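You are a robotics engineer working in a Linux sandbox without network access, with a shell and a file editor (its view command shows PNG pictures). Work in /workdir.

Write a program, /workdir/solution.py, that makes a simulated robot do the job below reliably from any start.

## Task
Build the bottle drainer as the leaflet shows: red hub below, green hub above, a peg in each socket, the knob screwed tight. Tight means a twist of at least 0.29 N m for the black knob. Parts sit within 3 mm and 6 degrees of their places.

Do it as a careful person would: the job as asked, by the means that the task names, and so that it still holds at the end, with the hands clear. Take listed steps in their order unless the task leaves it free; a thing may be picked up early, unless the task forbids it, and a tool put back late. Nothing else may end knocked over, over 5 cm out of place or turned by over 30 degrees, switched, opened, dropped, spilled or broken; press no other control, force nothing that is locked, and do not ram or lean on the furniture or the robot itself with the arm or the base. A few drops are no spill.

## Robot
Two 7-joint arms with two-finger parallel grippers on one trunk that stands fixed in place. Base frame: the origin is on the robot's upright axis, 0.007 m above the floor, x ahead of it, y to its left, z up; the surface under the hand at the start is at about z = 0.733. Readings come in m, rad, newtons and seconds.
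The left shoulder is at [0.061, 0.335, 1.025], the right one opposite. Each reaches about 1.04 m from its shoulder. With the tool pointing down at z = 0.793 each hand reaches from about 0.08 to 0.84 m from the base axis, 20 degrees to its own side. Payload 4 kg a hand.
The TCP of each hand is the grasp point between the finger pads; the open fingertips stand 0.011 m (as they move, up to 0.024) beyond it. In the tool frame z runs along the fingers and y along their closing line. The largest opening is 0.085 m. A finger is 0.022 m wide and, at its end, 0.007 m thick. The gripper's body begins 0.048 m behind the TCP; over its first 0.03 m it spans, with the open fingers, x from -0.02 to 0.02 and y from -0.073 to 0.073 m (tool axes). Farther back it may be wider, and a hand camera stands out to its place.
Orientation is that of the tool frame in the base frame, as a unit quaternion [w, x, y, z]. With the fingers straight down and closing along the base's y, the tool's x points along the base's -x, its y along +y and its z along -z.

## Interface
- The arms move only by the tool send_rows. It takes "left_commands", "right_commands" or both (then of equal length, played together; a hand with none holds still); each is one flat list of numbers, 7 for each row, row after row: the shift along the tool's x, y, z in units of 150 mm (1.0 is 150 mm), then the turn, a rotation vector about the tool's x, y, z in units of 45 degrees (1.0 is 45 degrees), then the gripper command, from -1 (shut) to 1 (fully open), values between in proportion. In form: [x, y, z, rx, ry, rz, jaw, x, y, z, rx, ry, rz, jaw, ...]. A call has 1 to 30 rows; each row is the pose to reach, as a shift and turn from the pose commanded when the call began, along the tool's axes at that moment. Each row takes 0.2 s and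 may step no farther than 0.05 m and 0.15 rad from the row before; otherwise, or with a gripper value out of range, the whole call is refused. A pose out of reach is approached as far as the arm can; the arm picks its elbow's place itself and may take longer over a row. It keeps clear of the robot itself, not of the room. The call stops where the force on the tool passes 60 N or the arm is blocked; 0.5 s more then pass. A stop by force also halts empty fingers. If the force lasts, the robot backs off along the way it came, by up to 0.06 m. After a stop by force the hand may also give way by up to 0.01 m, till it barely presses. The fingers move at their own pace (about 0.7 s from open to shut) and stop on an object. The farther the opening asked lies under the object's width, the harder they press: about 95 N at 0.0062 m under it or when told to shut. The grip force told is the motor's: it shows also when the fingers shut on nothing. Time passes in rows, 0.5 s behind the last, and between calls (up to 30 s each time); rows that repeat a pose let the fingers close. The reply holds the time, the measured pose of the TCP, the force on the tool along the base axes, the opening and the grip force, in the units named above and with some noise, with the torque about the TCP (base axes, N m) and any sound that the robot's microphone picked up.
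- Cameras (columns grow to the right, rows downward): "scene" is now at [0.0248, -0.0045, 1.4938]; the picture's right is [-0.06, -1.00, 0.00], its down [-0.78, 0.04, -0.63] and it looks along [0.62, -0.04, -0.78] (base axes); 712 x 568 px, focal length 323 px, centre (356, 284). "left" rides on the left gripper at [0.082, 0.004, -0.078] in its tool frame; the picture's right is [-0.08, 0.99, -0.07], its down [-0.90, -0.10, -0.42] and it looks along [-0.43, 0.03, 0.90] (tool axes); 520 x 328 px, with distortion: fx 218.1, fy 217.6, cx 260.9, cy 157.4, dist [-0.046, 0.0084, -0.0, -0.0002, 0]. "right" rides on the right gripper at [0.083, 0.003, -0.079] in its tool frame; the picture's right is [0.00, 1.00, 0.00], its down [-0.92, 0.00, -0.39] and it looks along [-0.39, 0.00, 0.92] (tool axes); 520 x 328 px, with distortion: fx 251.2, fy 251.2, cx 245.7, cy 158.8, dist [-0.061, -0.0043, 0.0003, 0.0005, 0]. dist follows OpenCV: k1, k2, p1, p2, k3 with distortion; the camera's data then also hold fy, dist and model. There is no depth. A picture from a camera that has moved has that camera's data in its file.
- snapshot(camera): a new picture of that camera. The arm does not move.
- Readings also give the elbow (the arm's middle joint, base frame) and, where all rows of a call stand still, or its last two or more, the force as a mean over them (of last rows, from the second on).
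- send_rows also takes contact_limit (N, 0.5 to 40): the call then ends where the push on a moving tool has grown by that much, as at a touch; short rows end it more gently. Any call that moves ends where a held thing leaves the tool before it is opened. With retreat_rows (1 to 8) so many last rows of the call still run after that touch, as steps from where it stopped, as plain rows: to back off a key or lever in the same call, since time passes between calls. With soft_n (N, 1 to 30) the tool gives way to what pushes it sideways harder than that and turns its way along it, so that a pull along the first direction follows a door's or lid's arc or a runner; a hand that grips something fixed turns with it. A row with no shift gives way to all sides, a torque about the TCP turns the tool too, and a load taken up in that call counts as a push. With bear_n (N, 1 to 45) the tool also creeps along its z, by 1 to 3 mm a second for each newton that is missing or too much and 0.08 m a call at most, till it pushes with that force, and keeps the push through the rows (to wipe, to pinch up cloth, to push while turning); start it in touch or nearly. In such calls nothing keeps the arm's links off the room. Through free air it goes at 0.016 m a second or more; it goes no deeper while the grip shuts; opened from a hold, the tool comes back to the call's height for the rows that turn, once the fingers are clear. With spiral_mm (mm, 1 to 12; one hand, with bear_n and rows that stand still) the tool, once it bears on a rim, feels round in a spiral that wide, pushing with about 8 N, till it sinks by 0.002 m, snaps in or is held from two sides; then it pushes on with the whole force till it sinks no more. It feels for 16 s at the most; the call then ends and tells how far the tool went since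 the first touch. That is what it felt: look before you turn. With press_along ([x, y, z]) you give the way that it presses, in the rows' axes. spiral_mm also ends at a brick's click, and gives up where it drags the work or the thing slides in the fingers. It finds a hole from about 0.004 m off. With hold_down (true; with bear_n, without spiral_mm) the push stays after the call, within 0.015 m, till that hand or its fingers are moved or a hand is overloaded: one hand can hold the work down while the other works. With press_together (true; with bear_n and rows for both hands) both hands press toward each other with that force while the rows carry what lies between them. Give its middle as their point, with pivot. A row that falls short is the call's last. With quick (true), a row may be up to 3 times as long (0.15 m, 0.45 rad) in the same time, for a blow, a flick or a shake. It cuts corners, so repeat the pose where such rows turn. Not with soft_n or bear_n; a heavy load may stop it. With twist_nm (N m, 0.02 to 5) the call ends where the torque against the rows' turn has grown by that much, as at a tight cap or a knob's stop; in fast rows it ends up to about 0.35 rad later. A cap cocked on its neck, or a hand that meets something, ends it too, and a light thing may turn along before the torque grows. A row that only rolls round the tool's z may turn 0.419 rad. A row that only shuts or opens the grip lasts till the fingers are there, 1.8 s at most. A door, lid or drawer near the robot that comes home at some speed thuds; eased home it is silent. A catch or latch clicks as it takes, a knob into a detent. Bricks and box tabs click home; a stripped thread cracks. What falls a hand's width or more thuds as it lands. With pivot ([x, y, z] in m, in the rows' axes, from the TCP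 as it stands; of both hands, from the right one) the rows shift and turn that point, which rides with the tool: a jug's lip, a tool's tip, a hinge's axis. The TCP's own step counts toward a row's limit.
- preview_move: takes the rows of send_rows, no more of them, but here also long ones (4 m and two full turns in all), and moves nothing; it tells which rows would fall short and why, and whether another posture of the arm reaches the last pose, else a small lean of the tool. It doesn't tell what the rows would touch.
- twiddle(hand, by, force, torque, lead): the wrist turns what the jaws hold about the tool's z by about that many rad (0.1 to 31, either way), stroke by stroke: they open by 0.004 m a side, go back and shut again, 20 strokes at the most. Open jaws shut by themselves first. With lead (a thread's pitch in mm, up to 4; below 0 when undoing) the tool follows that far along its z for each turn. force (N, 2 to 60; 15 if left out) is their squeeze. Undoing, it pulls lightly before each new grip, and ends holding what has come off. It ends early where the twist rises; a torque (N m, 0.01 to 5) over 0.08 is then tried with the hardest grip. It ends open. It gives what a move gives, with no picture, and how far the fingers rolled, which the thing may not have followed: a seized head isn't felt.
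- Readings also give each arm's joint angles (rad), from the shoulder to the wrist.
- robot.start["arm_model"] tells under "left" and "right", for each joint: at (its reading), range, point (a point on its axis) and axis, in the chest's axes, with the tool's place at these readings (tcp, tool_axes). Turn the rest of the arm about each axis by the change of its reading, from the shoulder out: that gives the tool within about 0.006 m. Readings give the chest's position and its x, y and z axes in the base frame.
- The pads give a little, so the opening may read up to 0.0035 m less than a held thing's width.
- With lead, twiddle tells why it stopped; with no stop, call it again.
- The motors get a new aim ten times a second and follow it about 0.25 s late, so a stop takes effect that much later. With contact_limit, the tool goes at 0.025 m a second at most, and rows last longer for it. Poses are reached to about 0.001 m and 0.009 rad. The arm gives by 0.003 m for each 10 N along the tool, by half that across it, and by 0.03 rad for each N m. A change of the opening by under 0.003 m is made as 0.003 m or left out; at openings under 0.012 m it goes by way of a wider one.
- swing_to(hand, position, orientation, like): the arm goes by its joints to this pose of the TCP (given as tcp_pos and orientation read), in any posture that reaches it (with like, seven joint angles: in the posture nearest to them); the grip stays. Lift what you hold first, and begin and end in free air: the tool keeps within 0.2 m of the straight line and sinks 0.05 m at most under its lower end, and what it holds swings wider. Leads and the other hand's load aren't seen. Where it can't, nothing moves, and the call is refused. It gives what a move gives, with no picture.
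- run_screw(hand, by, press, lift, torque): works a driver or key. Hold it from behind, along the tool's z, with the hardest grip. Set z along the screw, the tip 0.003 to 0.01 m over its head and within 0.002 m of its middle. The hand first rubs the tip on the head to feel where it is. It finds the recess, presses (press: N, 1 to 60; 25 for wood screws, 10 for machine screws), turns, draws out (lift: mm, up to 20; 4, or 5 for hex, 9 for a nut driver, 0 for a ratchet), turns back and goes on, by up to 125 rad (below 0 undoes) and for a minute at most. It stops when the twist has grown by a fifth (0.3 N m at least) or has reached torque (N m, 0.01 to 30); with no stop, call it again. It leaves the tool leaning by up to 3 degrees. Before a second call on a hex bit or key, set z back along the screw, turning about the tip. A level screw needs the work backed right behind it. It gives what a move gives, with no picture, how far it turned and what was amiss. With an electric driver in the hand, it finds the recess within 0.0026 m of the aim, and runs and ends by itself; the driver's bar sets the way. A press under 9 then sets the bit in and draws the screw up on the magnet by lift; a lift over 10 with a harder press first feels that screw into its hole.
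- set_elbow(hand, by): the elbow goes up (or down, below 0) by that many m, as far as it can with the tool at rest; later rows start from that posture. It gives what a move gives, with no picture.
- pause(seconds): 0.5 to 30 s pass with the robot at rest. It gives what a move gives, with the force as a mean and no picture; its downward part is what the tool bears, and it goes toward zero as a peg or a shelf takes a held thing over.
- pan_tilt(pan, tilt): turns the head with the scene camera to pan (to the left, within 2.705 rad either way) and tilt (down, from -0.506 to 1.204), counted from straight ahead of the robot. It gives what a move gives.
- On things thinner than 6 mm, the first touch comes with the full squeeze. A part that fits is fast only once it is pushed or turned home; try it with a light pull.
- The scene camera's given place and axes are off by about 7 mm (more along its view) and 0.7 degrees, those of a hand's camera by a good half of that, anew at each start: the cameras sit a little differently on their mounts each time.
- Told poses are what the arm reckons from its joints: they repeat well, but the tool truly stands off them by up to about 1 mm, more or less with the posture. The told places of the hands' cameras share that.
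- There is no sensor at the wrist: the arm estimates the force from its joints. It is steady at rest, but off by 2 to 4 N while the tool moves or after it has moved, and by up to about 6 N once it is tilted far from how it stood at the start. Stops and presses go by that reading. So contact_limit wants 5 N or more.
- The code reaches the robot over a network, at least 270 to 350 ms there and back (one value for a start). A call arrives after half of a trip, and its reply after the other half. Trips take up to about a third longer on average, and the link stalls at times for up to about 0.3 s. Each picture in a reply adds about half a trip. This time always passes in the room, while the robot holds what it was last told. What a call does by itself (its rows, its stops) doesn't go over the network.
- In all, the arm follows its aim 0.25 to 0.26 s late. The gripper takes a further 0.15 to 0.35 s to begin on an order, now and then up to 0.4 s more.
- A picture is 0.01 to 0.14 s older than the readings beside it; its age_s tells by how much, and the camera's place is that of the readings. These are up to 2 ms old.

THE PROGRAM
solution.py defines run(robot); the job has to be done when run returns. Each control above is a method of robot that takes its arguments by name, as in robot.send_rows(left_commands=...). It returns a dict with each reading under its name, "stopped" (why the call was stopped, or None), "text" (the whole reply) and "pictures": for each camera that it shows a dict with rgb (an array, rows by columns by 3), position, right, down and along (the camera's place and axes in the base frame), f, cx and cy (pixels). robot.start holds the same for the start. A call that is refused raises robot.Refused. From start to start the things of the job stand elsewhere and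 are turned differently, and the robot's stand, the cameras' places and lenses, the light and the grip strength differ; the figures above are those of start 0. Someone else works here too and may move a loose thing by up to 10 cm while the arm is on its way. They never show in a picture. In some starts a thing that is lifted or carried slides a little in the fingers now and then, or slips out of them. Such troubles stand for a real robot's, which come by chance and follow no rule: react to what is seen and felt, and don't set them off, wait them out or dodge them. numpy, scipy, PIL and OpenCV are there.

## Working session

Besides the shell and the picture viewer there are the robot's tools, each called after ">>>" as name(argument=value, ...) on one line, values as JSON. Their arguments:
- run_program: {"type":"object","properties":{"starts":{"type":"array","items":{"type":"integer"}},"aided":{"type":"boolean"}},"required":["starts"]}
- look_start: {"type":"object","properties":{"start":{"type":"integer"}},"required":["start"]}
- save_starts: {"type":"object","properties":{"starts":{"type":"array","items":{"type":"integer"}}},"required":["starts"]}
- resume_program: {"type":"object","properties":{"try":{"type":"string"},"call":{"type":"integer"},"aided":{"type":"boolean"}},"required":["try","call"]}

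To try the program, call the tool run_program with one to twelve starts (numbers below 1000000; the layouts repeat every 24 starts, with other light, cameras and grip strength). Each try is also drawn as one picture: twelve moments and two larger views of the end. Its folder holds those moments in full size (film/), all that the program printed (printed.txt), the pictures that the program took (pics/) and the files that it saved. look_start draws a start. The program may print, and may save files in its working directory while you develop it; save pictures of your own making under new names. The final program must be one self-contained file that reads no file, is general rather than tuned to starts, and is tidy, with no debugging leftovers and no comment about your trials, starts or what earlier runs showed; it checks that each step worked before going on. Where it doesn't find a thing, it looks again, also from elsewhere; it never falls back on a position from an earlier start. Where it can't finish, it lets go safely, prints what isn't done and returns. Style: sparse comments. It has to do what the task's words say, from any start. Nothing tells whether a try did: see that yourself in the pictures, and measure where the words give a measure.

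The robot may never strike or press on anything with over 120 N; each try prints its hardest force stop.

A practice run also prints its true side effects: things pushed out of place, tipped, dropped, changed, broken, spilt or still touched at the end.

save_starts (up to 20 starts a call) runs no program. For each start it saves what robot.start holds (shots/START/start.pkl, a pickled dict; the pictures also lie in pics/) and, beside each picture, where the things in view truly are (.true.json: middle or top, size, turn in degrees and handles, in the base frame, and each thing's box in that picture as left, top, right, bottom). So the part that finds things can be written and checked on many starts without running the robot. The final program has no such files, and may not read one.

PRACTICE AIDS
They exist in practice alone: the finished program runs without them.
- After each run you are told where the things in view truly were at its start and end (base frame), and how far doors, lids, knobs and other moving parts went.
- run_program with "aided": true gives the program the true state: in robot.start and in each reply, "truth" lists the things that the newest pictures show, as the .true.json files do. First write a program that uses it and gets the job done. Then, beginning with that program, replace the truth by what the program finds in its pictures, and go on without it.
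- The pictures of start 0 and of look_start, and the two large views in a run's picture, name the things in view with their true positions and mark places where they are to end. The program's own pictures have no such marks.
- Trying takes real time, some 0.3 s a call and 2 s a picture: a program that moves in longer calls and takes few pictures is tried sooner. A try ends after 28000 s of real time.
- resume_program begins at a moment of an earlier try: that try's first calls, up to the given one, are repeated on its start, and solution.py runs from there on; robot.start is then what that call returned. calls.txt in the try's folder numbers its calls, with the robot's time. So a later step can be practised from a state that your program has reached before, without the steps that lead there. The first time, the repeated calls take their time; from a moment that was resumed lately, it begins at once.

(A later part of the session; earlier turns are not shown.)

View /workdir/view/a.png

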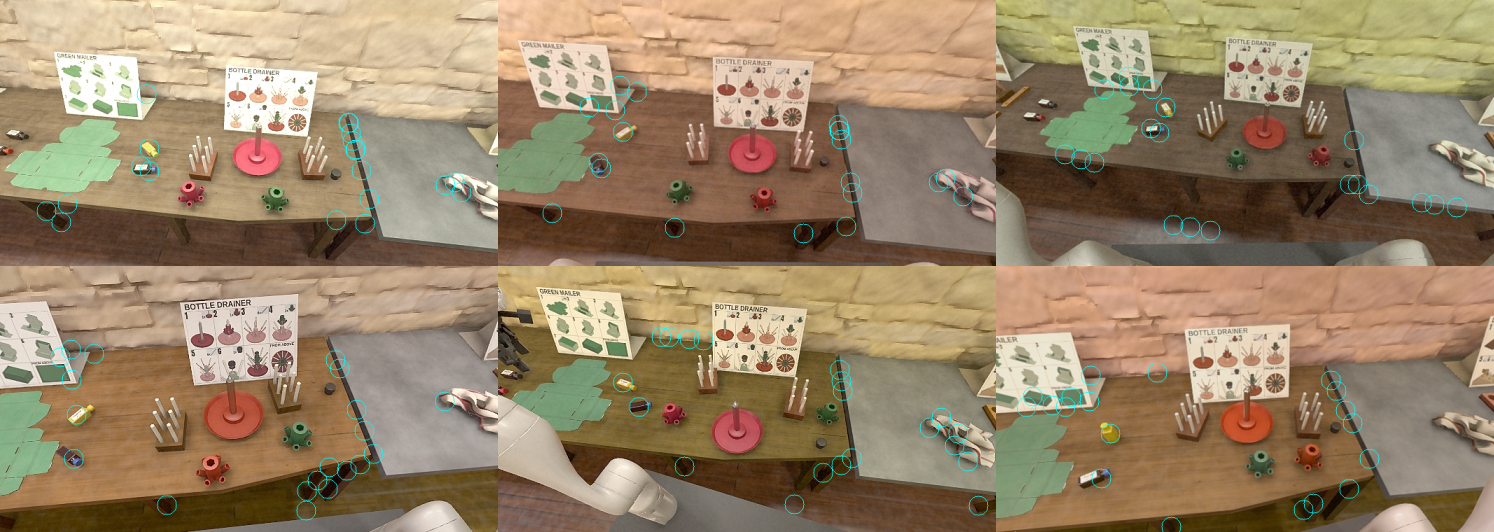

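```bash
cd /workdir && ls . src dev && wc -l src/*.py && cat build.sh dbg.sh && cat src/10_geometry.py src/20_parts.py
```

```text
.:
build.sh
dbg.sh
dev
explore0.pkl
mk.py
pics
runs
shots
solution.py
src
start0
view

dev:
P.pkl
P2.pkl
debug.py
e1.py
e2.py
e3.py
e4.py
ed.py
exp_lib.py
g1.py
g2.py
geo.py
h1.py
h2.py
h3.py
k1.py
p1.py
sol.py
t1.py
t10.py
t2.py
t3.py
t4.py
t5.py
t6.py
t7.py
t8.py
t9.py
util.py
v1.py
v2.py

src:
10_geometry.py
20_parts.py
30_vision.py
40_search.py
50_planning.py
60_arms.py
70_job.py
  148 src/10_geometry.py
  194 src/20_parts.py
  267 src/30_vision.py
  161 src/40_search.py
  264 src/50_planning.py
  116 src/60_arms.py
  466 src/70_job.py
 1616 total
#!/bin/bash
cd /workdir
cat src/*.py > dev/sol.py
if [ "$1" = dbg ]; then cat dev/sol.py dev/debug.py > solution.py; elif [ "$1" = final ]; then cp dev/sol.py solution.py; fi
#!/bin/bash
# dbg.sh run [from] [to]
awk -v a=${2:-0} -v b=${3:-99999} '/^  #/{n=substr($1,2)+0} n>=a&&n<=b' /workdir/runs/$1/debug.txt | grep -v "snapshot\|every row is in" | sed -e "s/send_rows //; s/_commands//; s/'//g; s/ T \[[^]]*\]//; s/ t [0-9.]* / /; s/the force on the tool changed by as much as was asked.*/TOUCH/; s/, /,/g; s/ q \[[^]]*\]//" | cut -c1-${W:-230}
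"""Builds the bottle drainer: red hub, six pegs, green hub, six pegs, knob."""
from functools import cached_property
from itertools import product

import cv2
import numpy as np
from scipy.spatial.transform import Rotation

HANDS = ("left", "right")
X, Y, UP = np.eye(3)
DOWN = np.diag([-1.0, 1.0, -1.0])
rad = np.radians
norm = np.linalg.norm


# ---------------------------------------------------------------- geometry

def unit(v):
    v = np.asarray(v, float)
    return v / np.maximum(norm(v, axis=-1, keepdims=True), 1e-12)


def rot(vector):
    return Rotation.from_rotvec(vector).as_matrix()


def rotvec(matrix):
    return Rotation.from_matrix(matrix).as_rotvec()


def about(axis, angle):
    return rot(np.multiply.outer(angle, axis))


def heading(angle):
    return np.stack([np.cos(angle), np.sin(angle), np.zeros_like(angle)], -1)


def wrap(angle, period=2 * np.pi):
    return (angle + period / 2) % period - period / 2


def angle_between(a, b):
    return np.arccos(np.clip(np.sum(a * b, -1), -1, 1))


def turn_onto(a, b):
    """Rotation vector of the shortest turn from direction a to direction b."""
    return unit(np.cross(a, b)) * angle_between(a, b)[..., None]


def slab(origin, direction, half):
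    direction = np.where(np.abs(direction) < 1e-12, 1e-12, direction)
    a, b = (-half - origin) / direction, (half - origin) / direction
    return np.minimum(a, b), np.maximum(a, b)


class Cylinder:
    def __init__(self, a, b, radius):
        self.a, self.b, self.radius = np.asarray(a, float), np.asarray(b, float), radius
        self.centre = (self.a + self.b) / 2
        self.half = norm(self.b - self.a) / 2
        self.axis = (self.b - self.centre) / self.half
        self.bound = np.hypot(self.half, radius)

    def placed(self, p, R, scale=1.0):
        return Cylinder(p + R @ self.a * scale, p + R @ self.b * scale, self.radius * scale)

    def distance(self, points):
        d = points - self.centre
        along = d @ self.axis
        radial = np.sqrt(np.maximum(np.einsum("...i,...i", d, d) - along ** 2, 0)) - self.radius
        axial = np.abs(along) - self.half
        return np.where((radial > 0) & (axial > 0), np.sqrt(radial ** 2 + axial ** 2), np.maximum(radial, axial))

    def hides(self, points, eye, skin):
        o, d = points - self.centre, eye - points
        oz, dz = o @ self.axis, d @ self.axis
        a = np.einsum("ij,ij->i", d, d) - dz ** 2 + 1e-12
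        b = np.einsum("ij,ij->i", o, d) - oz * dz
        disc = b * b - a * (np.einsum("ij,ij->i", o, o) - oz ** 2 - (self.radius - skin) ** 2)
        root = np.sqrt(np.maximum(disc, 0))
        enter, leave = slab(oz, dz, self.half - skin)
        enter, leave = np.maximum(enter, (-b - root) / a), np.minimum(leave, (-b + root) / a)
        return np.minimum(leave, 1) > np.maximum(enter, 0)

    def outline(self, eye, count):
        """Points and tangents of the two silhouette lines."""
        d = eye - self.centre
        d = d - self.axis * (d @ self.axis)
        c = min(self.radius / max(norm(d), 1e-9), 1.0)
        d = unit(d) * self.radius
        side = np.cross(self.axis, d) * np.sqrt(1 - c * c)
        points, tangents = line(self.a + c * d, self.b + c * d, count)
        return np.vstack([points + side, points - side]), np.vstack([tangents, tangents])


class Box:
    def __init__(self, centre, half, R=np.eye(3)):
        self.centre, self.half, self.R = np.asarray(centre, float), np.asarray(half, float), R
        self.bound = norm(half)

    def placed(self, p, R, scale=1.0):
        return Box(p + R @ self.centre * scale, self.half * scale, R @ self.R)

    def distance(self, points):
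        d = np.abs((points - self.centre) @ self.R) - self.half
        outside = np.maximum(d, 0)
        deepest = np.maximum(np.maximum(d[..., 0], d[..., 1]), d[..., 2])
        return np.sqrt(np.einsum("...i,...i", outside, outside)) + np.minimum(deepest, 0)

    def hides(self, points, eye, skin):
        enter, leave = slab((points - self.centre) @ self.R, (eye - points) @ self.R, self.half - skin)
        return np.minimum(leave.min(1), 1) > np.maximum(enter.max(1), 0)


def hidden(points, eye, solids, skin=0.0004):
    mask = np.zeros(len(points), bool)
    if len(points) == 0:
        return mask
    middle = points.mean(0)
    spread = norm(points - middle, axis=1).max()
    sight = eye - middle
    for solid in solids:
        offset = solid.centre - middle
        if norm(offset - sight * min(max(offset @ sight / (sight @ sight), 0), 1)) < spread + solid.bound:
            mask |= solid.hides(points, eye, skin)
    return mask


def line(a, b, count):
    steps = np.arange(1, count + 1) / (count + 1)
    return a + np.outer(steps, b - a), np.tile(unit(b - a), (count, 1))


def circle(centre, radius, count, axis=UP):
    spokes = heading(np.arange(count) * 2 * np.pi / count) @ rot(turn_onto(UP, axis)).T
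    return centre + radius * spokes, np.cross(axis, spokes)


def loop(corners, count):
    return [line(a, b, count) for a, b in zip(corners, np.roll(corners, -1, 0))]


def polygon(height, radius, sides, phase=0.0):
    return height * UP + radius * heading(phase + np.arange(sides) * 2 * np.pi / sides)


# ---------------------------------------------------------------- the parts, at nominal size

PEG_LENGTH, PEG_RADIUS, PEG_CHAMFER = 0.125, 0.006, 0.002
HUB_HEIGHT, HUB_RADIUS = 0.085, 0.0225
SOCKET_RING, SOCKET_HEIGHT, SOCKET_LEAN, SOCKET_DEPTH = 0.0458, 0.038, rad(40), 0.0277
TRAY_RADIUS, TRAY_RIM, TRAY_FLOOR, BOSS_TOP = 0.108, 0.0245, 0.0105, 0.030
POST_TOP, STUD_TOP = 0.200, 0.211
KNOB_HEIGHT, KNOB_RADIUS, KNOB_ENTRY, THREAD_PITCH = 0.034, 0.021, 0.0033, 0.00125
BLOCK_HALF, BLOCK_FLOOR = np.array([0.070, 0.044, 0.019]), 0.008
BLOCK_HOLES = np.array([[x, y, BLOCK_FLOOR] for x in (-0.05, 0, 0.05) for y in (-0.024, 0.024)])
PAD_HALF = np.array([0.0106, 0.0035, 0.01845])


class Shape:
    """Sharp edges, round limbs (cylinder, samples) and solids of a part; origin at its foot."""

    def __init__(self, edges, limbs, solids, height, period, bulk=None):
        self.points = np.vstack([e[0] for e in edges])
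        self.tangents = np.vstack([e[1] for e in edges])
        self.limbs, self.solids, self.bulk = limbs, solids, bulk or solids
        self.height, self.period = height, period


def socket(index):
    """Mouth and frame (z outward) of a hub's socket."""
    turn = about(UP, index * np.pi / 3)
    return turn @ [SOCKET_RING, 0, SOCKET_HEIGHT], turn @ about(Y, SOCKET_LEAN)


def hub_shape(bore_phase):
    body = Cylinder(0 * UP, HUB_HEIGHT * UP, HUB_RADIUS)
    edges = [circle(body.b, HUB_RADIUS, 36), circle(body.a, HUB_RADIUS, 12)]
    edges += loop(polygon(HUB_HEIGHT, 0.0132, 6, bore_phase), 4)
    limbs = [(body, 10)]
    for mouth, frame in map(socket, range(6)):
        axis = frame[:, 2]
        edges += [circle(mouth, 0.010, 12, axis), circle(mouth, 0.0064, 10, axis)]
        limbs.append((Cylinder(mouth - 0.034 * axis, mouth, 0.010), 5))
    return Shape(edges, limbs, [limb for limb, _ in limbs], HUB_HEIGHT, np.pi / 3)


def base_shape():
    foot, shoulder = polygon(BOSS_TOP, 0.0127, 6), polygon(0.195, 0.0127, 6)
    stud = Cylinder(POST_TOP * UP, STUD_TOP * UP, 0.004)
    edges = [circle(TRAY_RIM * UP, TRAY_RADIUS, 72), circle(TRAY_FLOOR * UP, 0.0958, 30),
             circle(0.027 * UP, 0.036, 20), circle(stud.b, stud.radius, 6)]
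    edges += loop(shoulder, 5) + loop(polygon(POST_TOP, 0.0088, 6), 2)
    edges += [line(a, b, 10) for a, b in zip(foot, shoulder)]
    post = [Box(0.0975 * UP, [0.00635, 0.011, 0.0975], about(UP, k * np.pi / 3)) for k in range(3)]
    solids = post + [Cylinder(0 * UP, 0.027 * UP, 0.036), Cylinder(0.1 * UP, POST_TOP * UP, 0.0078), stud]
    rim = polygon(TRAY_RIM - 0.008, TRAY_RADIUS - 0.003, 12)
    bulk = [Cylinder(0 * UP, TRAY_FLOOR * UP, TRAY_RADIUS), Cylinder(0 * UP, BOSS_TOP * UP, 0.036),
            Cylinder(0 * UP, POST_TOP * UP, 0.0125), stud]
    bulk += [Cylinder(a, b, 0.008) for a, b in zip(rim, np.roll(rim, 1, 0))]
    return Shape(edges, [(stud, 2)], solids, STUD_TOP, np.pi / 3, bulk)


def peg_shape():
    rod, whole = (Cylinder(inset * UP, (PEG_LENGTH - inset) * UP, PEG_RADIUS) for inset in (PEG_CHAMFER, 0))
    core = Cylinder(whole.a, whole.b, PEG_RADIUS - PEG_CHAMFER)
    ends = [circle(end, part.radius, 12) for part in (rod, core) for end in (part.a, part.b)]
    return Shape(ends, [(rod, 16)], [rod, core], PEG_LENGTH, None, [whole])


def knob_shape():
    top, under = polygon(KNOB_HEIGHT - 0.0003, KNOB_RADIUS - 0.0003, 8), polygon(0.017, KNOB_RADIUS - 0.0003, 8)
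    edges = loop(top, 5) + loop(under, 2) + [circle(0 * UP, 0.0168, 24)]
    edges += [line(a, b, 2) for a, b in zip(under, top)]
    head = Cylinder(0.017 * UP, KNOB_HEIGHT * UP, 0.0194)
    solids = [head, Cylinder(0 * UP, 0.004 * UP, 0.0168), Cylinder(0 * UP, 0.02 * UP, 0.013)]
    return Shape(edges, [], solids, KNOB_HEIGHT, np.pi / 4, [Cylinder(0 * UP, head.b, 0.02)])


def block_shape():
    top = np.array([[1, 1, 2], [1, -1, 2], [-1, -1, 2], [-1, 1, 2]]) * BLOCK_HALF
    holes = [circle(hole * [1, 1, 0] + top[0] * UP, 0.0068, 8) for hole in BLOCK_HOLES]
    return Shape(loop(top, 8) + holes, [], [Box(BLOCK_HALF * UP, BLOCK_HALF)], 2 * BLOCK_HALF[2], np.pi)


def fingertip(width):
    """How far the fingertips stand beyond the TCP at this opening."""
    return np.sqrt(0.05715 ** 2 - (width / 2 - 0.005) ** 2) - 0.0323


def finger_shape(width):
    tip, edges, solids = fingertip(width), [], []
    for side in (-1, 1):
        pad = Box([0, side * (width / 2 + PAD_HALF[1]), tip - PAD_HALF[2]], PAD_HALF)
        for a, b, count in (((0.7, -1, 1), (-0.7, -1, 1), 10), ((1, -0.47, 0.8), (1, -0.47, -1), 12),
                            ((1, 1, 0.8), (1, 1, -1), 12), ((-1, -1, 0.8), (-1, -1, -1), 12),
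                            ((1, -0.47, -1), (1, 1, -1), 5)):
            edges.append(line(*(pad.centre + PAD_HALF * [1, side, 1] * np.array([a, b])), count))
        solids += [pad,
                   Box([0, side * (width / 2 + 0.012), tip - 0.03], [0.008, 0.005, 0.022]),
                   Box([0, side * (width / 2 + 0.018), tip - 0.072], [0.014, 0.016, 0.034]),
                   Box([0, side * (width / 2 + 0.026), tip - 0.08], [0.02, 0.026, 0.032])]
    return Shape(edges, [], solids, 0.0, None)


def leaflet_shape():
    """An A3 board that leans back along its x, before the wall."""
    lean = about(Y, rad(30))
    corners = np.array([[0, 0.21, 0], [0, -0.21, 0], [0, -0.21, 0.297], [0, 0.21, 0.297]]) @ lean.T
    board = Box(lean @ [0.01, 0, 0.1485], [0.01, 0.21, 0.1485], lean)
    prop, wall = Box([0.11, 0, 0.05], [0.05, 0.21, 0.05]), Box([0.33, 0, 0.5], [0.1, 0.6, 0.5])
    return Shape(loop(corners, 30), [], [board], 0.257, 2 * np.pi,
                 [Box(board.centre, board.half + 0.004, lean), prop, wall])


BASE, PEG, KNOB, BLOCK, LEAFLET = base_shape(), peg_shape(), knob_shape(), block_shape(), leaflet_shape()
BORES = {hub_shape(phase): phase for phase in (np.pi / 6, 0.0)}
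RED_HUB, GREEN_HUB = BORES


class Thing:
    """A shape at a pose; seat is the place on another thing where it sits, if any."""

    def __init__(self, name, shape, p, R, scale):
        self.name, self.shape, self.p, self.R, self.scale = name, shape, np.array(p, float), R, scale
        self.seat = None

    def at(self, p, R=None):
        return Thing(self.name, self.shape, p, self.R if R is None else R, self.scale)

    def placed(self, p, R):
        return self.at(p + R @ self.p, R @ self.R)

    def seen_from(self, p, R):
        return self.at((self.p - p) @ R, R.T @ self.R)

    def take_pose(self, other):
        self.p, self.R = other.p, rot(rotvec(other.R))

    def point(self, local):
        return self.p + np.asarray(local) @ self.R.T * self.scale

    def nudge(self, shift, turn, pivot):
        R = rot(turn)
        self.p, self.R = pivot + shift + R @ (self.p - pivot), R @ self.R

    @property
    def root(self):
        return self if self.seat is None else self.seat.host.root

    @property
    def axis(self):
        return self.R[:, 2]

    @property
    def middle(self):
        return self.point(UP * self.shape.height / 2)

    @property
    def solids(self):
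        return [s.placed(self.p, self.R, self.scale) for s in self.shape.solids]

    @property
    def bulk(self):
        return [s.placed(self.p, self.R, self.scale) for s in self.shape.bulk]

    def contour(self, eye):
        """Edge points and tangents that the thing itself doesn't hide from the eye."""
        local_eye = (eye - self.p) @ self.R / self.scale
        limbs = [limb.outline(local_eye, count) for limb, count in self.shape.limbs]
        points = np.vstack([self.shape.points] + [limb[0] for limb in limbs])
        tangents = np.vstack([self.shape.tangents] + [limb[1] for limb in limbs])
        keep = ~hidden(points, local_eye, self.shape.solids)
        return self.point(points[keep]), tangents[keep] @ self.R.T


class Seat:
    """A place on a host; a part goes in along its z by depth, in any turn that is a multiple of period."""

    def __init__(self, host, p, R, depth, period=None):
        self.host, self.p, self.R, self.depth, self.period = host, p, R, depth * host.scale, period

    def holding(self, thing):
        return thing.at(self.host.point(self.p), self.host.R @ self.R)


def group(parts):
    """The parts as one rigid thing, in the frame of the first."""
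    first, edges, limbs, solids = parts[0], [], [], []
    if len(parts) == 1:
        return first
    for part in parts:
        p, R = (part.p - first.p) @ first.R / first.scale, first.R.T @ part.R
        edges.append((p + part.shape.points @ R.T, part.shape.tangents @ R.T))
        limbs += [(limb.placed(p, R), count) for limb, count in part.shape.limbs]
        solids += [solid.placed(p, R) for solid in part.shape.solids]
    return Thing(first.name, Shape(edges, limbs, solids, first.shape.height, first.shape.period),
                 first.p, first.R, first.scale)
```

```bash
cd /workdir && cat src/30_vision.py
```

```text
# ---------------------------------------------------------------- pictures and edge fitting

EDGE_BINS = 12
STILL = np.zeros((1, 3))


def tool_pose(reply, hand):
    w, x, y, z = reply[hand + "_orientation"]
    return np.array(reply[hand + "_tcp_pos"], float), Rotation.from_quat([x, y, z, w]).as_matrix()


def shoulder_of(reply, hand):
    local = np.array([0.06, 0.33 if hand == "left" else -0.33, 0.0])
    return np.array(reply["chest position"]) + local


def arm_solids(reply, hand):
    p, R = tool_pose(reply, hand)
    shoulder, elbow, wrist = shoulder_of(reply, hand), np.array(reply[hand + "_elbow"]), p - 0.31 * R[:, 2]
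    fore = 0.055 * unit(wrist - elbow)
    return [Cylinder(shoulder - 0.3 * UP, shoulder + 0.06 * UP, 0.075), Cylinder(shoulder, elbow, 0.07),
            Cylinder(elbow - fore, wrist + fore, 0.07), Cylinder(wrist, p - 0.07 * R[:, 2], 0.06),
            Box([0, 0, -0.03], [0.022, 0.075, 0.056]).placed(p, R),
            Box([0.05, 0, -0.125], [0.052, 0.05, 0.067]).placed(p, R)]


def sample(image, uv, mode=cv2.INTER_LINEAR):
    flat = uv.reshape(-1, 2).astype(np.float32)
    padded = np.vstack([flat, np.zeros((-len(flat) % 512, 2), np.float32)]).reshape(-1, 512, 2)
    values = cv2.remap(image, padded, None, mode, borderMode=cv2.BORDER_REPLICATE)
    return values.reshape(-1, *image.shape[2:])[:len(flat)].reshape(uv.shape[:-1] + image.shape[2:])


def told_pose(picture):
    u, _, vt = np.linalg.svd(np.column_stack([picture["right"], picture["down"], picture["along"]]))
    return np.array(picture["position"], float), u @ vt


class Camera:
    """fix corrects the told pose (shift, then turn); tool is the TCP in the told camera frame."""

    def __init__(self, start, name):
        self.name, self.fix = name, np.zeros(6)
        if name in HANDS:
            (eye, axes), (p, R) = told_pose(start["pictures"][name]), tool_pose(start, name)
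            self.tool = (p - eye) @ axes, axes.T @ R
            self.eye, self.axes = (eye - p) @ R, R.T @ axes


class View:
    def __init__(self, camera, picture, readings):
        self.camera, self.told, self.rgb = camera, told_pose(picture), np.asarray(picture["rgb"], np.uint8)
        self.focal = np.array([picture["f"], picture.get("fy", picture["f"])])
        self.centre = np.array([picture["cx"], picture["cy"]])
        self.dist = np.array(picture.get("dist", np.zeros(5)), float)
        self.size = np.array(self.rgb.shape[1::-1])
        self.wobble = np.zeros(6)
        self.robot = [s for hand in HANDS if hand != camera.name for s in arm_solids(readings, hand)]
        self.fingers = None
        if camera.name in HANDS:
            eye, axes = self.told
            self.tool = eye + axes @ camera.tool[0], axes @ camera.tool[1]
            self.fingers = Thing("fingers", finger_shape(readings[camera.name + "_width"]), *self.tool, 1.0)
            self.robot += [Box(s.centre, s.half + 0.0015, s.R) for s in self.fingers.solids]
        self.place()

    def place(self, wobble=True):
        fix = self.camera.fix + self.wobble * wobble
        self.eye, self.R = self.told[0] + self.told[1] @ fix[:3], self.told[1] @ rot(fix[3:])

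    def project(self, points):
        q = (points - self.eye) @ self.R
        depth = np.maximum(q[..., 2], 1e-3)
        x, y = q[..., 0] / depth, q[..., 1] / depth
        k1, k2, p1, p2, k3 = self.dist
        r = np.minimum(x * x + y * y, 3.5)
        gain = 1 + r * (k1 + r * (k2 + r * k3))
        x, y = np.clip(x, -5, 5), np.clip(y, -5, 5)
        return np.stack([x * gain + 2 * p1 * x * y + p2 * (r + 2 * x * x),
                         y * gain + 2 * p2 * x * y + p1 * (r + 2 * y * y)], -1) * self.focal + self.centre

    def rays(self, uv):
        flat = ((np.asarray(uv, float) - self.centre) / self.focal).reshape(-1, 1, 2)
        xy = cv2.undistortPoints(flat, np.eye(3), self.dist).reshape(-1, 2)
        return unit(np.column_stack([xy, np.ones(len(xy))]) @ self.R.T)

    def on_plane(self, uv, z):
        rays = self.rays(uv)
        return self.eye + rays * ((z - self.eye[2]) / np.minimum(rays[:, 2], -1e-3))[:, None]

    def inside(self, uv, margin=3):
        return np.all((uv >= margin) & (uv <= self.size - 1 - margin), -1)

    def sees(self, points, solids=()):
        return self.inside(self.project(points)) & ~hidden(points, self.eye, [*self.robot, *solids])

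    def contour(self, thing, solids=(), masked=True):
        """Visible edge points of a thing with their pixels and normals in the picture."""
        points, tangents = thing.contour(self.eye)
        if masked:
            keep = self.sees(points, solids)
            points, tangents = points[keep], tangents[keep]
        uv = self.project(points)
        return points, uv, unit(self.project(points + 1e-4 * tangents) - uv)[:, ::-1] * [1, -1]

    @cached_property
    def smooth(self):
        return cv2.GaussianBlur(self.rgb.astype(np.float32), (0, 0), 0.7)

    @cached_property
    def gradient(self):
        gx, gy = (cv2.Scharr(self.smooth, cv2.CV_32F, i, 1 - i) / 32 for i in (1, 0))
        xx, yy, xy = (np.einsum("ijk,ijk->ij", a, b) for a, b in ((gx, gx), (gy, gy), (gx, gy)))
        return np.sqrt((xx + yy + np.hypot(xx - yy, 2 * xy)) / 2), np.arctan2(2 * xy, xx - yy) / 2

    @cached_property
    def grain(self):
        return max(float(np.percentile(self.gradient[0][::3, ::3], 35)), 0.6)

    @cached_property
    def edge_distance(self):
        """For each edge direction, the distance in pixels to the nearest such edge."""
        strength, direction = self.gradient
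        dx, dy = ((50 * strength * f(direction)).astype(np.int16) for f in (np.cos, np.sin))
        edges = cv2.Canny(dx, dy, 50 * 1.9 * self.grain, 50 * 3.2 * self.grain, L2gradient=True) > 0
        layers = []
        for k in range(EDGE_BINS):
            blank = np.ones(edges.shape, np.uint8)
            blank[edges] = np.abs(wrap(direction[edges] - k * np.pi / EDGE_BINS, np.pi)) > rad(20)
            layers.append(cv2.distanceTransform(blank, cv2.DIST_L2, 3))
        return np.minimum(layers, 20).astype(np.float16)

    def support(self, uv, normals, tolerance):
        bins = np.round(np.arctan2(normals[:, 1], normals[:, 0]) / np.pi * EDGE_BINS).astype(int) % EDGE_BINS
        pixel = np.clip(np.round(uv).astype(int), 0, self.size - 1)
        gap = self.edge_distance[bins, pixel[..., 1], pixel[..., 0]].astype(np.float32)
        return np.exp(-(np.maximum(gap - 0.5, 0) / tolerance) ** 2) * self.inside(uv, 0)

    def matches(self, thing, reach, solids=(), masked=True):
        """Edge points, their pixel offsets to the picture's edges, weights and d(offset)/d(point)."""
        points, uv, normals = self.contour(thing, solids, masked)
        if len(points) == 0:
            return points, np.zeros(0), np.zeros(0), points
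        steps = np.arange(-reach - 1, reach + 1.01, 0.25)
        across = np.array([-1, 0, 1])[:, None, None, None] * (normals[:, ::-1] * [1, -1])[:, None]
        profile = sample(self.smooth, uv[:, None] + steps[:, None] * normals[:, None] + across, cv2.INTER_CUBIC)
        slope = norm((profile[:, :, 4:] - profile[:, :, :-4]).mean(0), axis=2)
        before, here, after, steps = slope[:, :-2], slope[:, 1:-1], slope[:, 2:], steps[3:-3]
        merit = ((here > before) & (here >= after)) * np.sqrt(here) * np.exp(-(steps / reach) ** 2)
        best = np.arange(len(uv)), merit.argmax(1)
        a, b, c = before[best], here[best], after[best]
        offsets = steps[best[1]] + np.clip(0.125 * (a - c) / np.minimum(a - 2 * b + c, -1e-6), -0.25, 0.25)
        weights = np.clip((b / self.grain - 1.5) / 3, 0, 1) * (merit[best] > 0)
        moved = self.project(points[:, None] + 1e-5 * np.eye(3)) - uv[:, None]
        return points, offsets, weights, np.einsum("ijk,ik->ij", moved, normals) / 1e-5


def robust_step(J, offsets, weights, reach, sigma, state):
    """One reweighted least-squares step; sigma is the prior on the summed steps in state."""
    J, step = J * sigma, np.zeros(len(sigma))
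    for width in (1.0, 0.7, 0.5, 0.35, 0.35):
        w = weights / (1 + ((offsets - J @ step) / (width * reach)) ** 2) ** 2
        step = np.linalg.solve(J.T @ (J * w[:, None]) + np.eye(len(sigma)), J.T @ (w * offsets) - state / sigma)
    return step * sigma


def refine(thing, views, solids, sigma, axes=np.eye(3), pivot=None, reaches=(3, 2, 1.5, 1.5)):
    """Fits the pose to the edges. sigma: allowed shifts along and turns about the given axes."""
    thing, sigma, state = thing.at(thing.p), np.maximum(sigma, 1e-7), np.zeros(6)
    pivot = thing.p if pivot is None else pivot
    for reach in reaches:
        points, offsets, weights, pull = map(np.concatenate, zip(*(v.matches(thing, reach, solids) for v in views)))
        J = np.hstack([pull @ axes, np.cross(points - pivot, pull) @ axes])
        step = robust_step(J, offsets, weights, reach, sigma, state)
        state += step
        thing.nudge(axes @ step[:3], axes @ step[3:], pivot)
    return thing


def agreement(thing, views, solids):
    """Share of the visible outline that the pictures confirm, and the share that is visible."""
    confirmed = visible = total = 0
    for view in views:
        _, uv, normals = view.contour(thing, solids)
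        confirmed += view.support(uv, normals, 1.0).sum()
        visible += len(uv)
        total = max(total, len(thing.contour(view.eye)[0]))
    return confirmed / max(visible, 10), visible / total


def better(usual, other, views, solids, margin):
    """The usual fit, unless the other one is clearly better."""
    return other if agreement(other, views, solids)[0] > agreement(usual, views, solids)[0] + margin else usual


def best_shift(guesses, views, solids, shifts, tolerance):
    """The best of all guesses, each tried at all the shifts, with its score."""
    best = -1.0, None
    for guess in guesses:
        score, count = np.zeros(len(shifts)), 0
        for view in views:
            points, _, normals = view.contour(guess, solids)
            thin = slice(None, None, 1 + len(points) * len(shifts) // 150000)
            score += view.support(view.project(points[thin] + shifts[:, None]), normals[thin], tolerance).sum(1)
            count += len(points[thin])
        score /= max(count, 10)
        if score.max() > best[0]:
            best = score.max(), guess.at(guess.p + shifts[score.argmax()])
    return best


def best_pose(guess, views, solids, shifts, turns, pivot, tolerance):
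    """The best of a guess's small shifts and turns about the pivot; of equals, the first."""
    guesses = [guess.at(pivot + R @ (guess.p - pivot), R @ guess.R) for R in rot(np.array(turns))]
    return best_shift(guesses, views, solids, shifts, tolerance)[1]


def spread(limit, step):
    """Values from -limit to limit, the smallest first."""
    return sorted(np.linspace(-limit, limit, 2 * int(np.ceil(limit / step)) + 1), key=abs)


def disc(radius, step, u=X, v=Y):
    """Grid points within a disc, the nearest first."""
    n = int(radius / step + 0.5)
    grid = np.array(sorted(product(range(-n, n + 1), repeat=2), key=lambda g: g[0] ** 2 + g[1] ** 2))
    return grid[norm(grid, axis=1) <= n + 0.5] * step @ np.array([u, v])


def calibrate(views, things, reaches):
    """Adjusts the camera mounts, the table height, the parts' size and their places together."""
    cameras = list(dict.fromkeys(v.camera for v in views))
    first_mount = 2 + 3 * len(things)
    first_view = first_mount + 6 * len(cameras)
    sigma = np.array([0.02, 0.1] + [0.05, 0.05, 0.5] * len(things)
                     + ([0.008] * 3 + [0.015] * 3) * len(cameras) + ([0.0005] * 3 + [0.001] * 3) * len(views))
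    state = np.zeros(len(sigma))
    for reach in reaches:
        state[first_mount:] = np.concatenate([c.fix for c in cameras] + [v.wobble for v in views])
        blocks = []
        for k, view in enumerate(views):
            mount = first_mount + 6 * cameras.index(view.camera)
            for i, thing in enumerate(things + [view.fingers] * (view.fingers is not None)):
                on_table = thing is not view.fingers
                view.place(wobble=on_table)
                others = [s for other in things if other is not thing for s in other.solids]
                points, offsets, weights, pull = view.matches(thing, reach, others, masked=on_table)
                J = np.zeros((len(points), len(sigma)))
                J[:, mount:mount + 6] = -np.hstack([pull @ view.R, np.cross(points - view.eye, pull) @ view.R])
                if on_table:
                    lever = points - thing.p
                    J[:, 0], J[:, 1] = pull[:, 2], np.sum(pull * lever, 1) / thing.scale
                    J[:, 2 + 3 * i:5 + 3 * i] = np.column_stack([pull[:, :2], np.cross(lever, pull)[:, 2]])
                    J[:, first_view + 6 * k:first_view + 6 * k + 6] = J[:, mount:mount + 6]
                blocks.append((J, offsets, weights))
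        step = robust_step(*map(np.concatenate, zip(*blocks)), reach, sigma, state)
        for i, thing in enumerate(things):
            dx, dy, turn = step[2 + 3 * i:5 + 3 * i]
            thing.nudge(np.array([dx, dy, step[0]]), turn * UP, thing.p)
            thing.scale += step[1]
        for camera, change in zip(cameras, step[first_mount:first_view].reshape(-1, 6)):
            camera.fix += change
        for view, change in zip(views, step[first_view:].reshape(-1, 6)):
            view.wobble += change
            view.place()
```

```bash
cd /workdir && cat src/40_search.py
```

```text
# ---------------------------------------------------------------- finding things

CELL = 0.004
GRID = np.stack(np.meshgrid(np.arange(0.16, 1.12, CELL), np.arange(-0.8, 0.8, CELL), [0.0], indexing="ij"), -1)[:, :, 0]
SURE, LIKELY = 0.7, 0.55
STANDING = np.array([0.01, 0.01, 0.0007, 0, 0, 0.2])
# colour, height at which it shows, radius of the patch, radius of its surroundings
LOOKS = {"base": ("red", 0.02, 0.09, 0.135), "red hub": ("red", 0.04, 0.035, 0.075),
         "green hub": ("green", 0.04, 0.035, 0.075), "knob": ("black", 0.02, 0.02, 0.04)}


def tint(view, colour):
    """How red, green, white or black each pixel is."""
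    r, g, b = np.moveaxis(np.log(view.smooth + 10), 2, 0)
    if colour == "red":
        return r - g
    if colour == "green":
        return g - r
    if colour == "white":
        return np.minimum(np.minimum(r, g), b)
    return 0.5 * b - 1.5 * np.maximum(r, g)


def peaks(score, radius, count):
    """Grid places and values of the highest local maxima."""
    size = 2 * int(radius / CELL) + 1
    cells = np.argwhere((score >= cv2.dilate(score, np.ones((size, size)))) & (score > 0))
    cells = sorted(map(tuple, cells), key=lambda cell: -score[cell])[:count]
    return [(GRID[cell], float(score[cell])) for cell in cells]


def shifted(plan, offset):
    move = np.array([[1, 0, -offset[1] / CELL], [0, 1, -offset[0] / CELL]])
    return cv2.warpAffine(plan, move, plan.shape[1::-1], borderMode=cv2.BORDER_REPLICATE)


def in_sight(view, z, solids):
    coarse = GRID[::2, ::2] + z * UP
    mask = view.sees(coarse.reshape(-1, 3), solids).reshape(coarse.shape[:2]).astype(np.uint8)
    return cv2.resize(mask, GRID.shape[1::-1], interpolation=cv2.INTER_NEAREST) > 0


def spots(view, colour, z, inner, outer, solids, count):
    """Places at height z where a patch of that colour stands out from its surroundings."""
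    plan = sample(tint(view, colour), view.project(GRID + z * UP))
    fine = cv2.GaussianBlur(plan, (0, 0), 1.2)
    around = np.sort([shifted(fine, offset) for offset in polygon(0, outer, 12)], 0)
    score = cv2.GaussianBlur(plan, (0, 0), inner / CELL / 2) - around[8]
    return [(p + z * UP, value) for p, value in peaks(score * in_sight(view, z, solids), outer / 2, count)]


def settle(guess, views, solids, radius, yaw_range=None, sigma=STANDING):
    """Searches round a guess, sliding it over the table and turning it, then fits it closely."""
    pixel = min(norm(guess.middle - v.eye) / v.focal[0] for v in views)
    arm = max(norm((guess.point(guess.shape.points) - guess.middle)[:, :2], axis=1).max(), 0.01)
    step = max(2 * pixel, radius / 10)
    if yaw_range is None:
        yaw_range = (guess.shape.period or 0) / 2
    turns = np.outer(spread(yaw_range, 1.5 * step / arm), UP)
    found = best_pose(guess, views, solids, disc(radius, step), turns, guess.middle, step / pixel)
    if step > 3 * pixel:
        return settle(found, views, solids, 2 * step, min(yaw_range, 2 * step / arm), sigma)
    return refine(found, views, solids, sigma, pivot=found.middle)


def post_yaw(base, views, solids):
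    """Turns the base to where its six-sided post fits best."""
    guesses = [base.at(base.p, about(UP, a)) for a in rad(np.arange(0, 60, 3))]
    return best_shift(guesses, views, solids, disc(0.001, 0.0005), 1.0)[1]


def block_guesses(view, z, solids, count):
    """Places and turns at which six thin white uprights stand in two rows."""
    width = 2 * int(2 * PEG_RADIUS * view.focal[0] / (view.eye[2] - z - PEG_LENGTH)) + 1
    ridge = np.minimum(cv2.morphologyEx(tint(view, "white"), cv2.MORPH_TOPHAT, np.ones((width, width))), 0.7)
    layers = np.sort([sample(ridge, view.project(GRID + (z + h) * UP)) for h in np.linspace(0.045, 0.125, 8)], 0)
    below = sample(ridge, view.project(GRID + (z + 0.015) * UP))
    upright = cv2.GaussianBlur(layers[:6].mean(0) - 0.2 * below, (0, 0), 0.7) * in_sight(view, z + 0.08, solids)
    upright -= cv2.GaussianBlur(upright, (0, 0), 5)
    turns = about(UP, rad(np.arange(0, 180, 5)))
    scores = np.array([sum(shifted(upright, 0.97 * R @ hole) for hole in BLOCK_HOLES) for R in turns])
    found = []
    for p, _ in peaks(scores.max(0), 0.03, count):
        i, j = np.round((p - GRID[0, 0])[:2] / CELL).astype(int)
        found.append((p + z * UP, turns[scores[:, i, j].argmax()]))
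    return found


def overlaps(thing, solids):
    centres = np.array([solid.centre for solid in thing.solids])
    return any(solid.distance(centres).min() < 0.002 for solid in solids)


def sightings(model, view, table, solids):
    """Where the model may stand on the table in one picture, with scores, the best first."""
    if model.name == "block":
        guesses = [(settle(model.at(p, R @ about(UP, turn)), [view], solids, 0.012, 0.1), 0.5)
                   for p, R in block_guesses(view, table, solids, 8) for turn in (0, np.pi)]
    else:
        colour, height, inner, outer = LOOKS[model.name]
        guesses = [(settle(model.at(p - height * UP, np.eye(3)), [view], solids, 0.02), value)
                   for p, value in spots(view, colour, table + height, inner, outer, solids, 8)]
    scored = [(agreement(thing, [view], solids)[0] + min(value, 0.3) - 0.3, thing) for thing, value in guesses
              if not overlaps(thing, solids)]
    return sorted(scored, key=lambda pair: -pair[0])


def search(model, views, table, solids):
    """The sighting that all the pictures together confirm best, with its score."""
    best = 0.0, None
    for view in views:
        for first_score, thing in sightings(model, view, table, solids)[:4]:
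            if first_score > 0.45:
                thing = settle(thing, views, solids, 0.008, 0.15)
                best = max(best, (agreement(thing, views, solids)[0], thing), key=lambda pair: pair[0])
        if best[0] > SURE:
            break
    return best


def clutter(view, table, solids):
    """Cylinders over small things on the table that are not parts of the job."""
    plan = cv2.GaussianBlur(np.log(sample(view.smooth, view.project(GRID + (table + 0.02) * UP)) + 10), (0, 0), 1.5)
    unlike = np.sort([norm(plan - shifted(plan, offset), axis=2) for offset in polygon(0, 0.065, 12)], 0)[2]
    free = cv2.erode(in_sight(view, table + 0.02, solids).astype(np.uint8), np.ones((9, 9)))
    score = cv2.GaussianBlur(np.float32((unlike > 0.45) * free), (0, 0), 2.5) - 0.5
    return [Cylinder(p + table * UP, p + (table + 0.1) * UP, 0.045) for p, _ in peaks(score, 0.02, 20)]


def find_leaflet(base, views, solids):
    """The board behind the base: bright within its outline and darker outside it."""
    best = -1.0, None
    shifts = disc(0.27, 0.008) + [0.25, 0, 0]
    for yaw in rad(np.arange(-45, 46, 3)):
        guess = Thing("leaflet", LEAFLET, base.p, about(UP, yaw), 1.0)
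        edge = guess.point(LEAFLET.points[::3])
        inward = 0.01 * np.cross(LEAFLET.tangents[::3], LEAFLET.solids[0].R[:, 0]) @ guess.R.T
        step = 0
        for view in views:
            white = tint(view, "white")
            inner, outer = (sample(white, view.project(edge + d + shifts[:, None])) for d in (inward, -inward))
            step = step + np.clip(inner - outer, -0.3, 0.6).mean(1) + 0.3 * inner.mean(1)
        if step.max() > best[0]:
            best = step.max(), guess.at(base.p + shifts[step.argmax()])
    return refine(best[1], views, solids, STANDING, reaches=(5, 3, 2))


def seat_camera(view):
    """First correction of a hand camera's place, from where it sees its own open fingers."""
    layers = [disc(0.01, 0.0008, *view.R.T[:2]) + depth * view.R[:, 2] for depth in np.arange(-0.016, 0.017, 0.002)]
    covering, view.robot = view.robot, []
    fingers = best_shift([view.fingers], [view], [], np.vstack(layers), 2.0)[1]
    fingers = refine(fingers, [view], [], [0.01] * 3 + [0.01] * 3)
    found = agreement(fingers, [view], [])[0] > 0.55
    view.robot = covering
    if found:
        view.camera.fix[:3] += (view.fingers.p - fingers.p) @ view.R
        view.place()
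    return found
```

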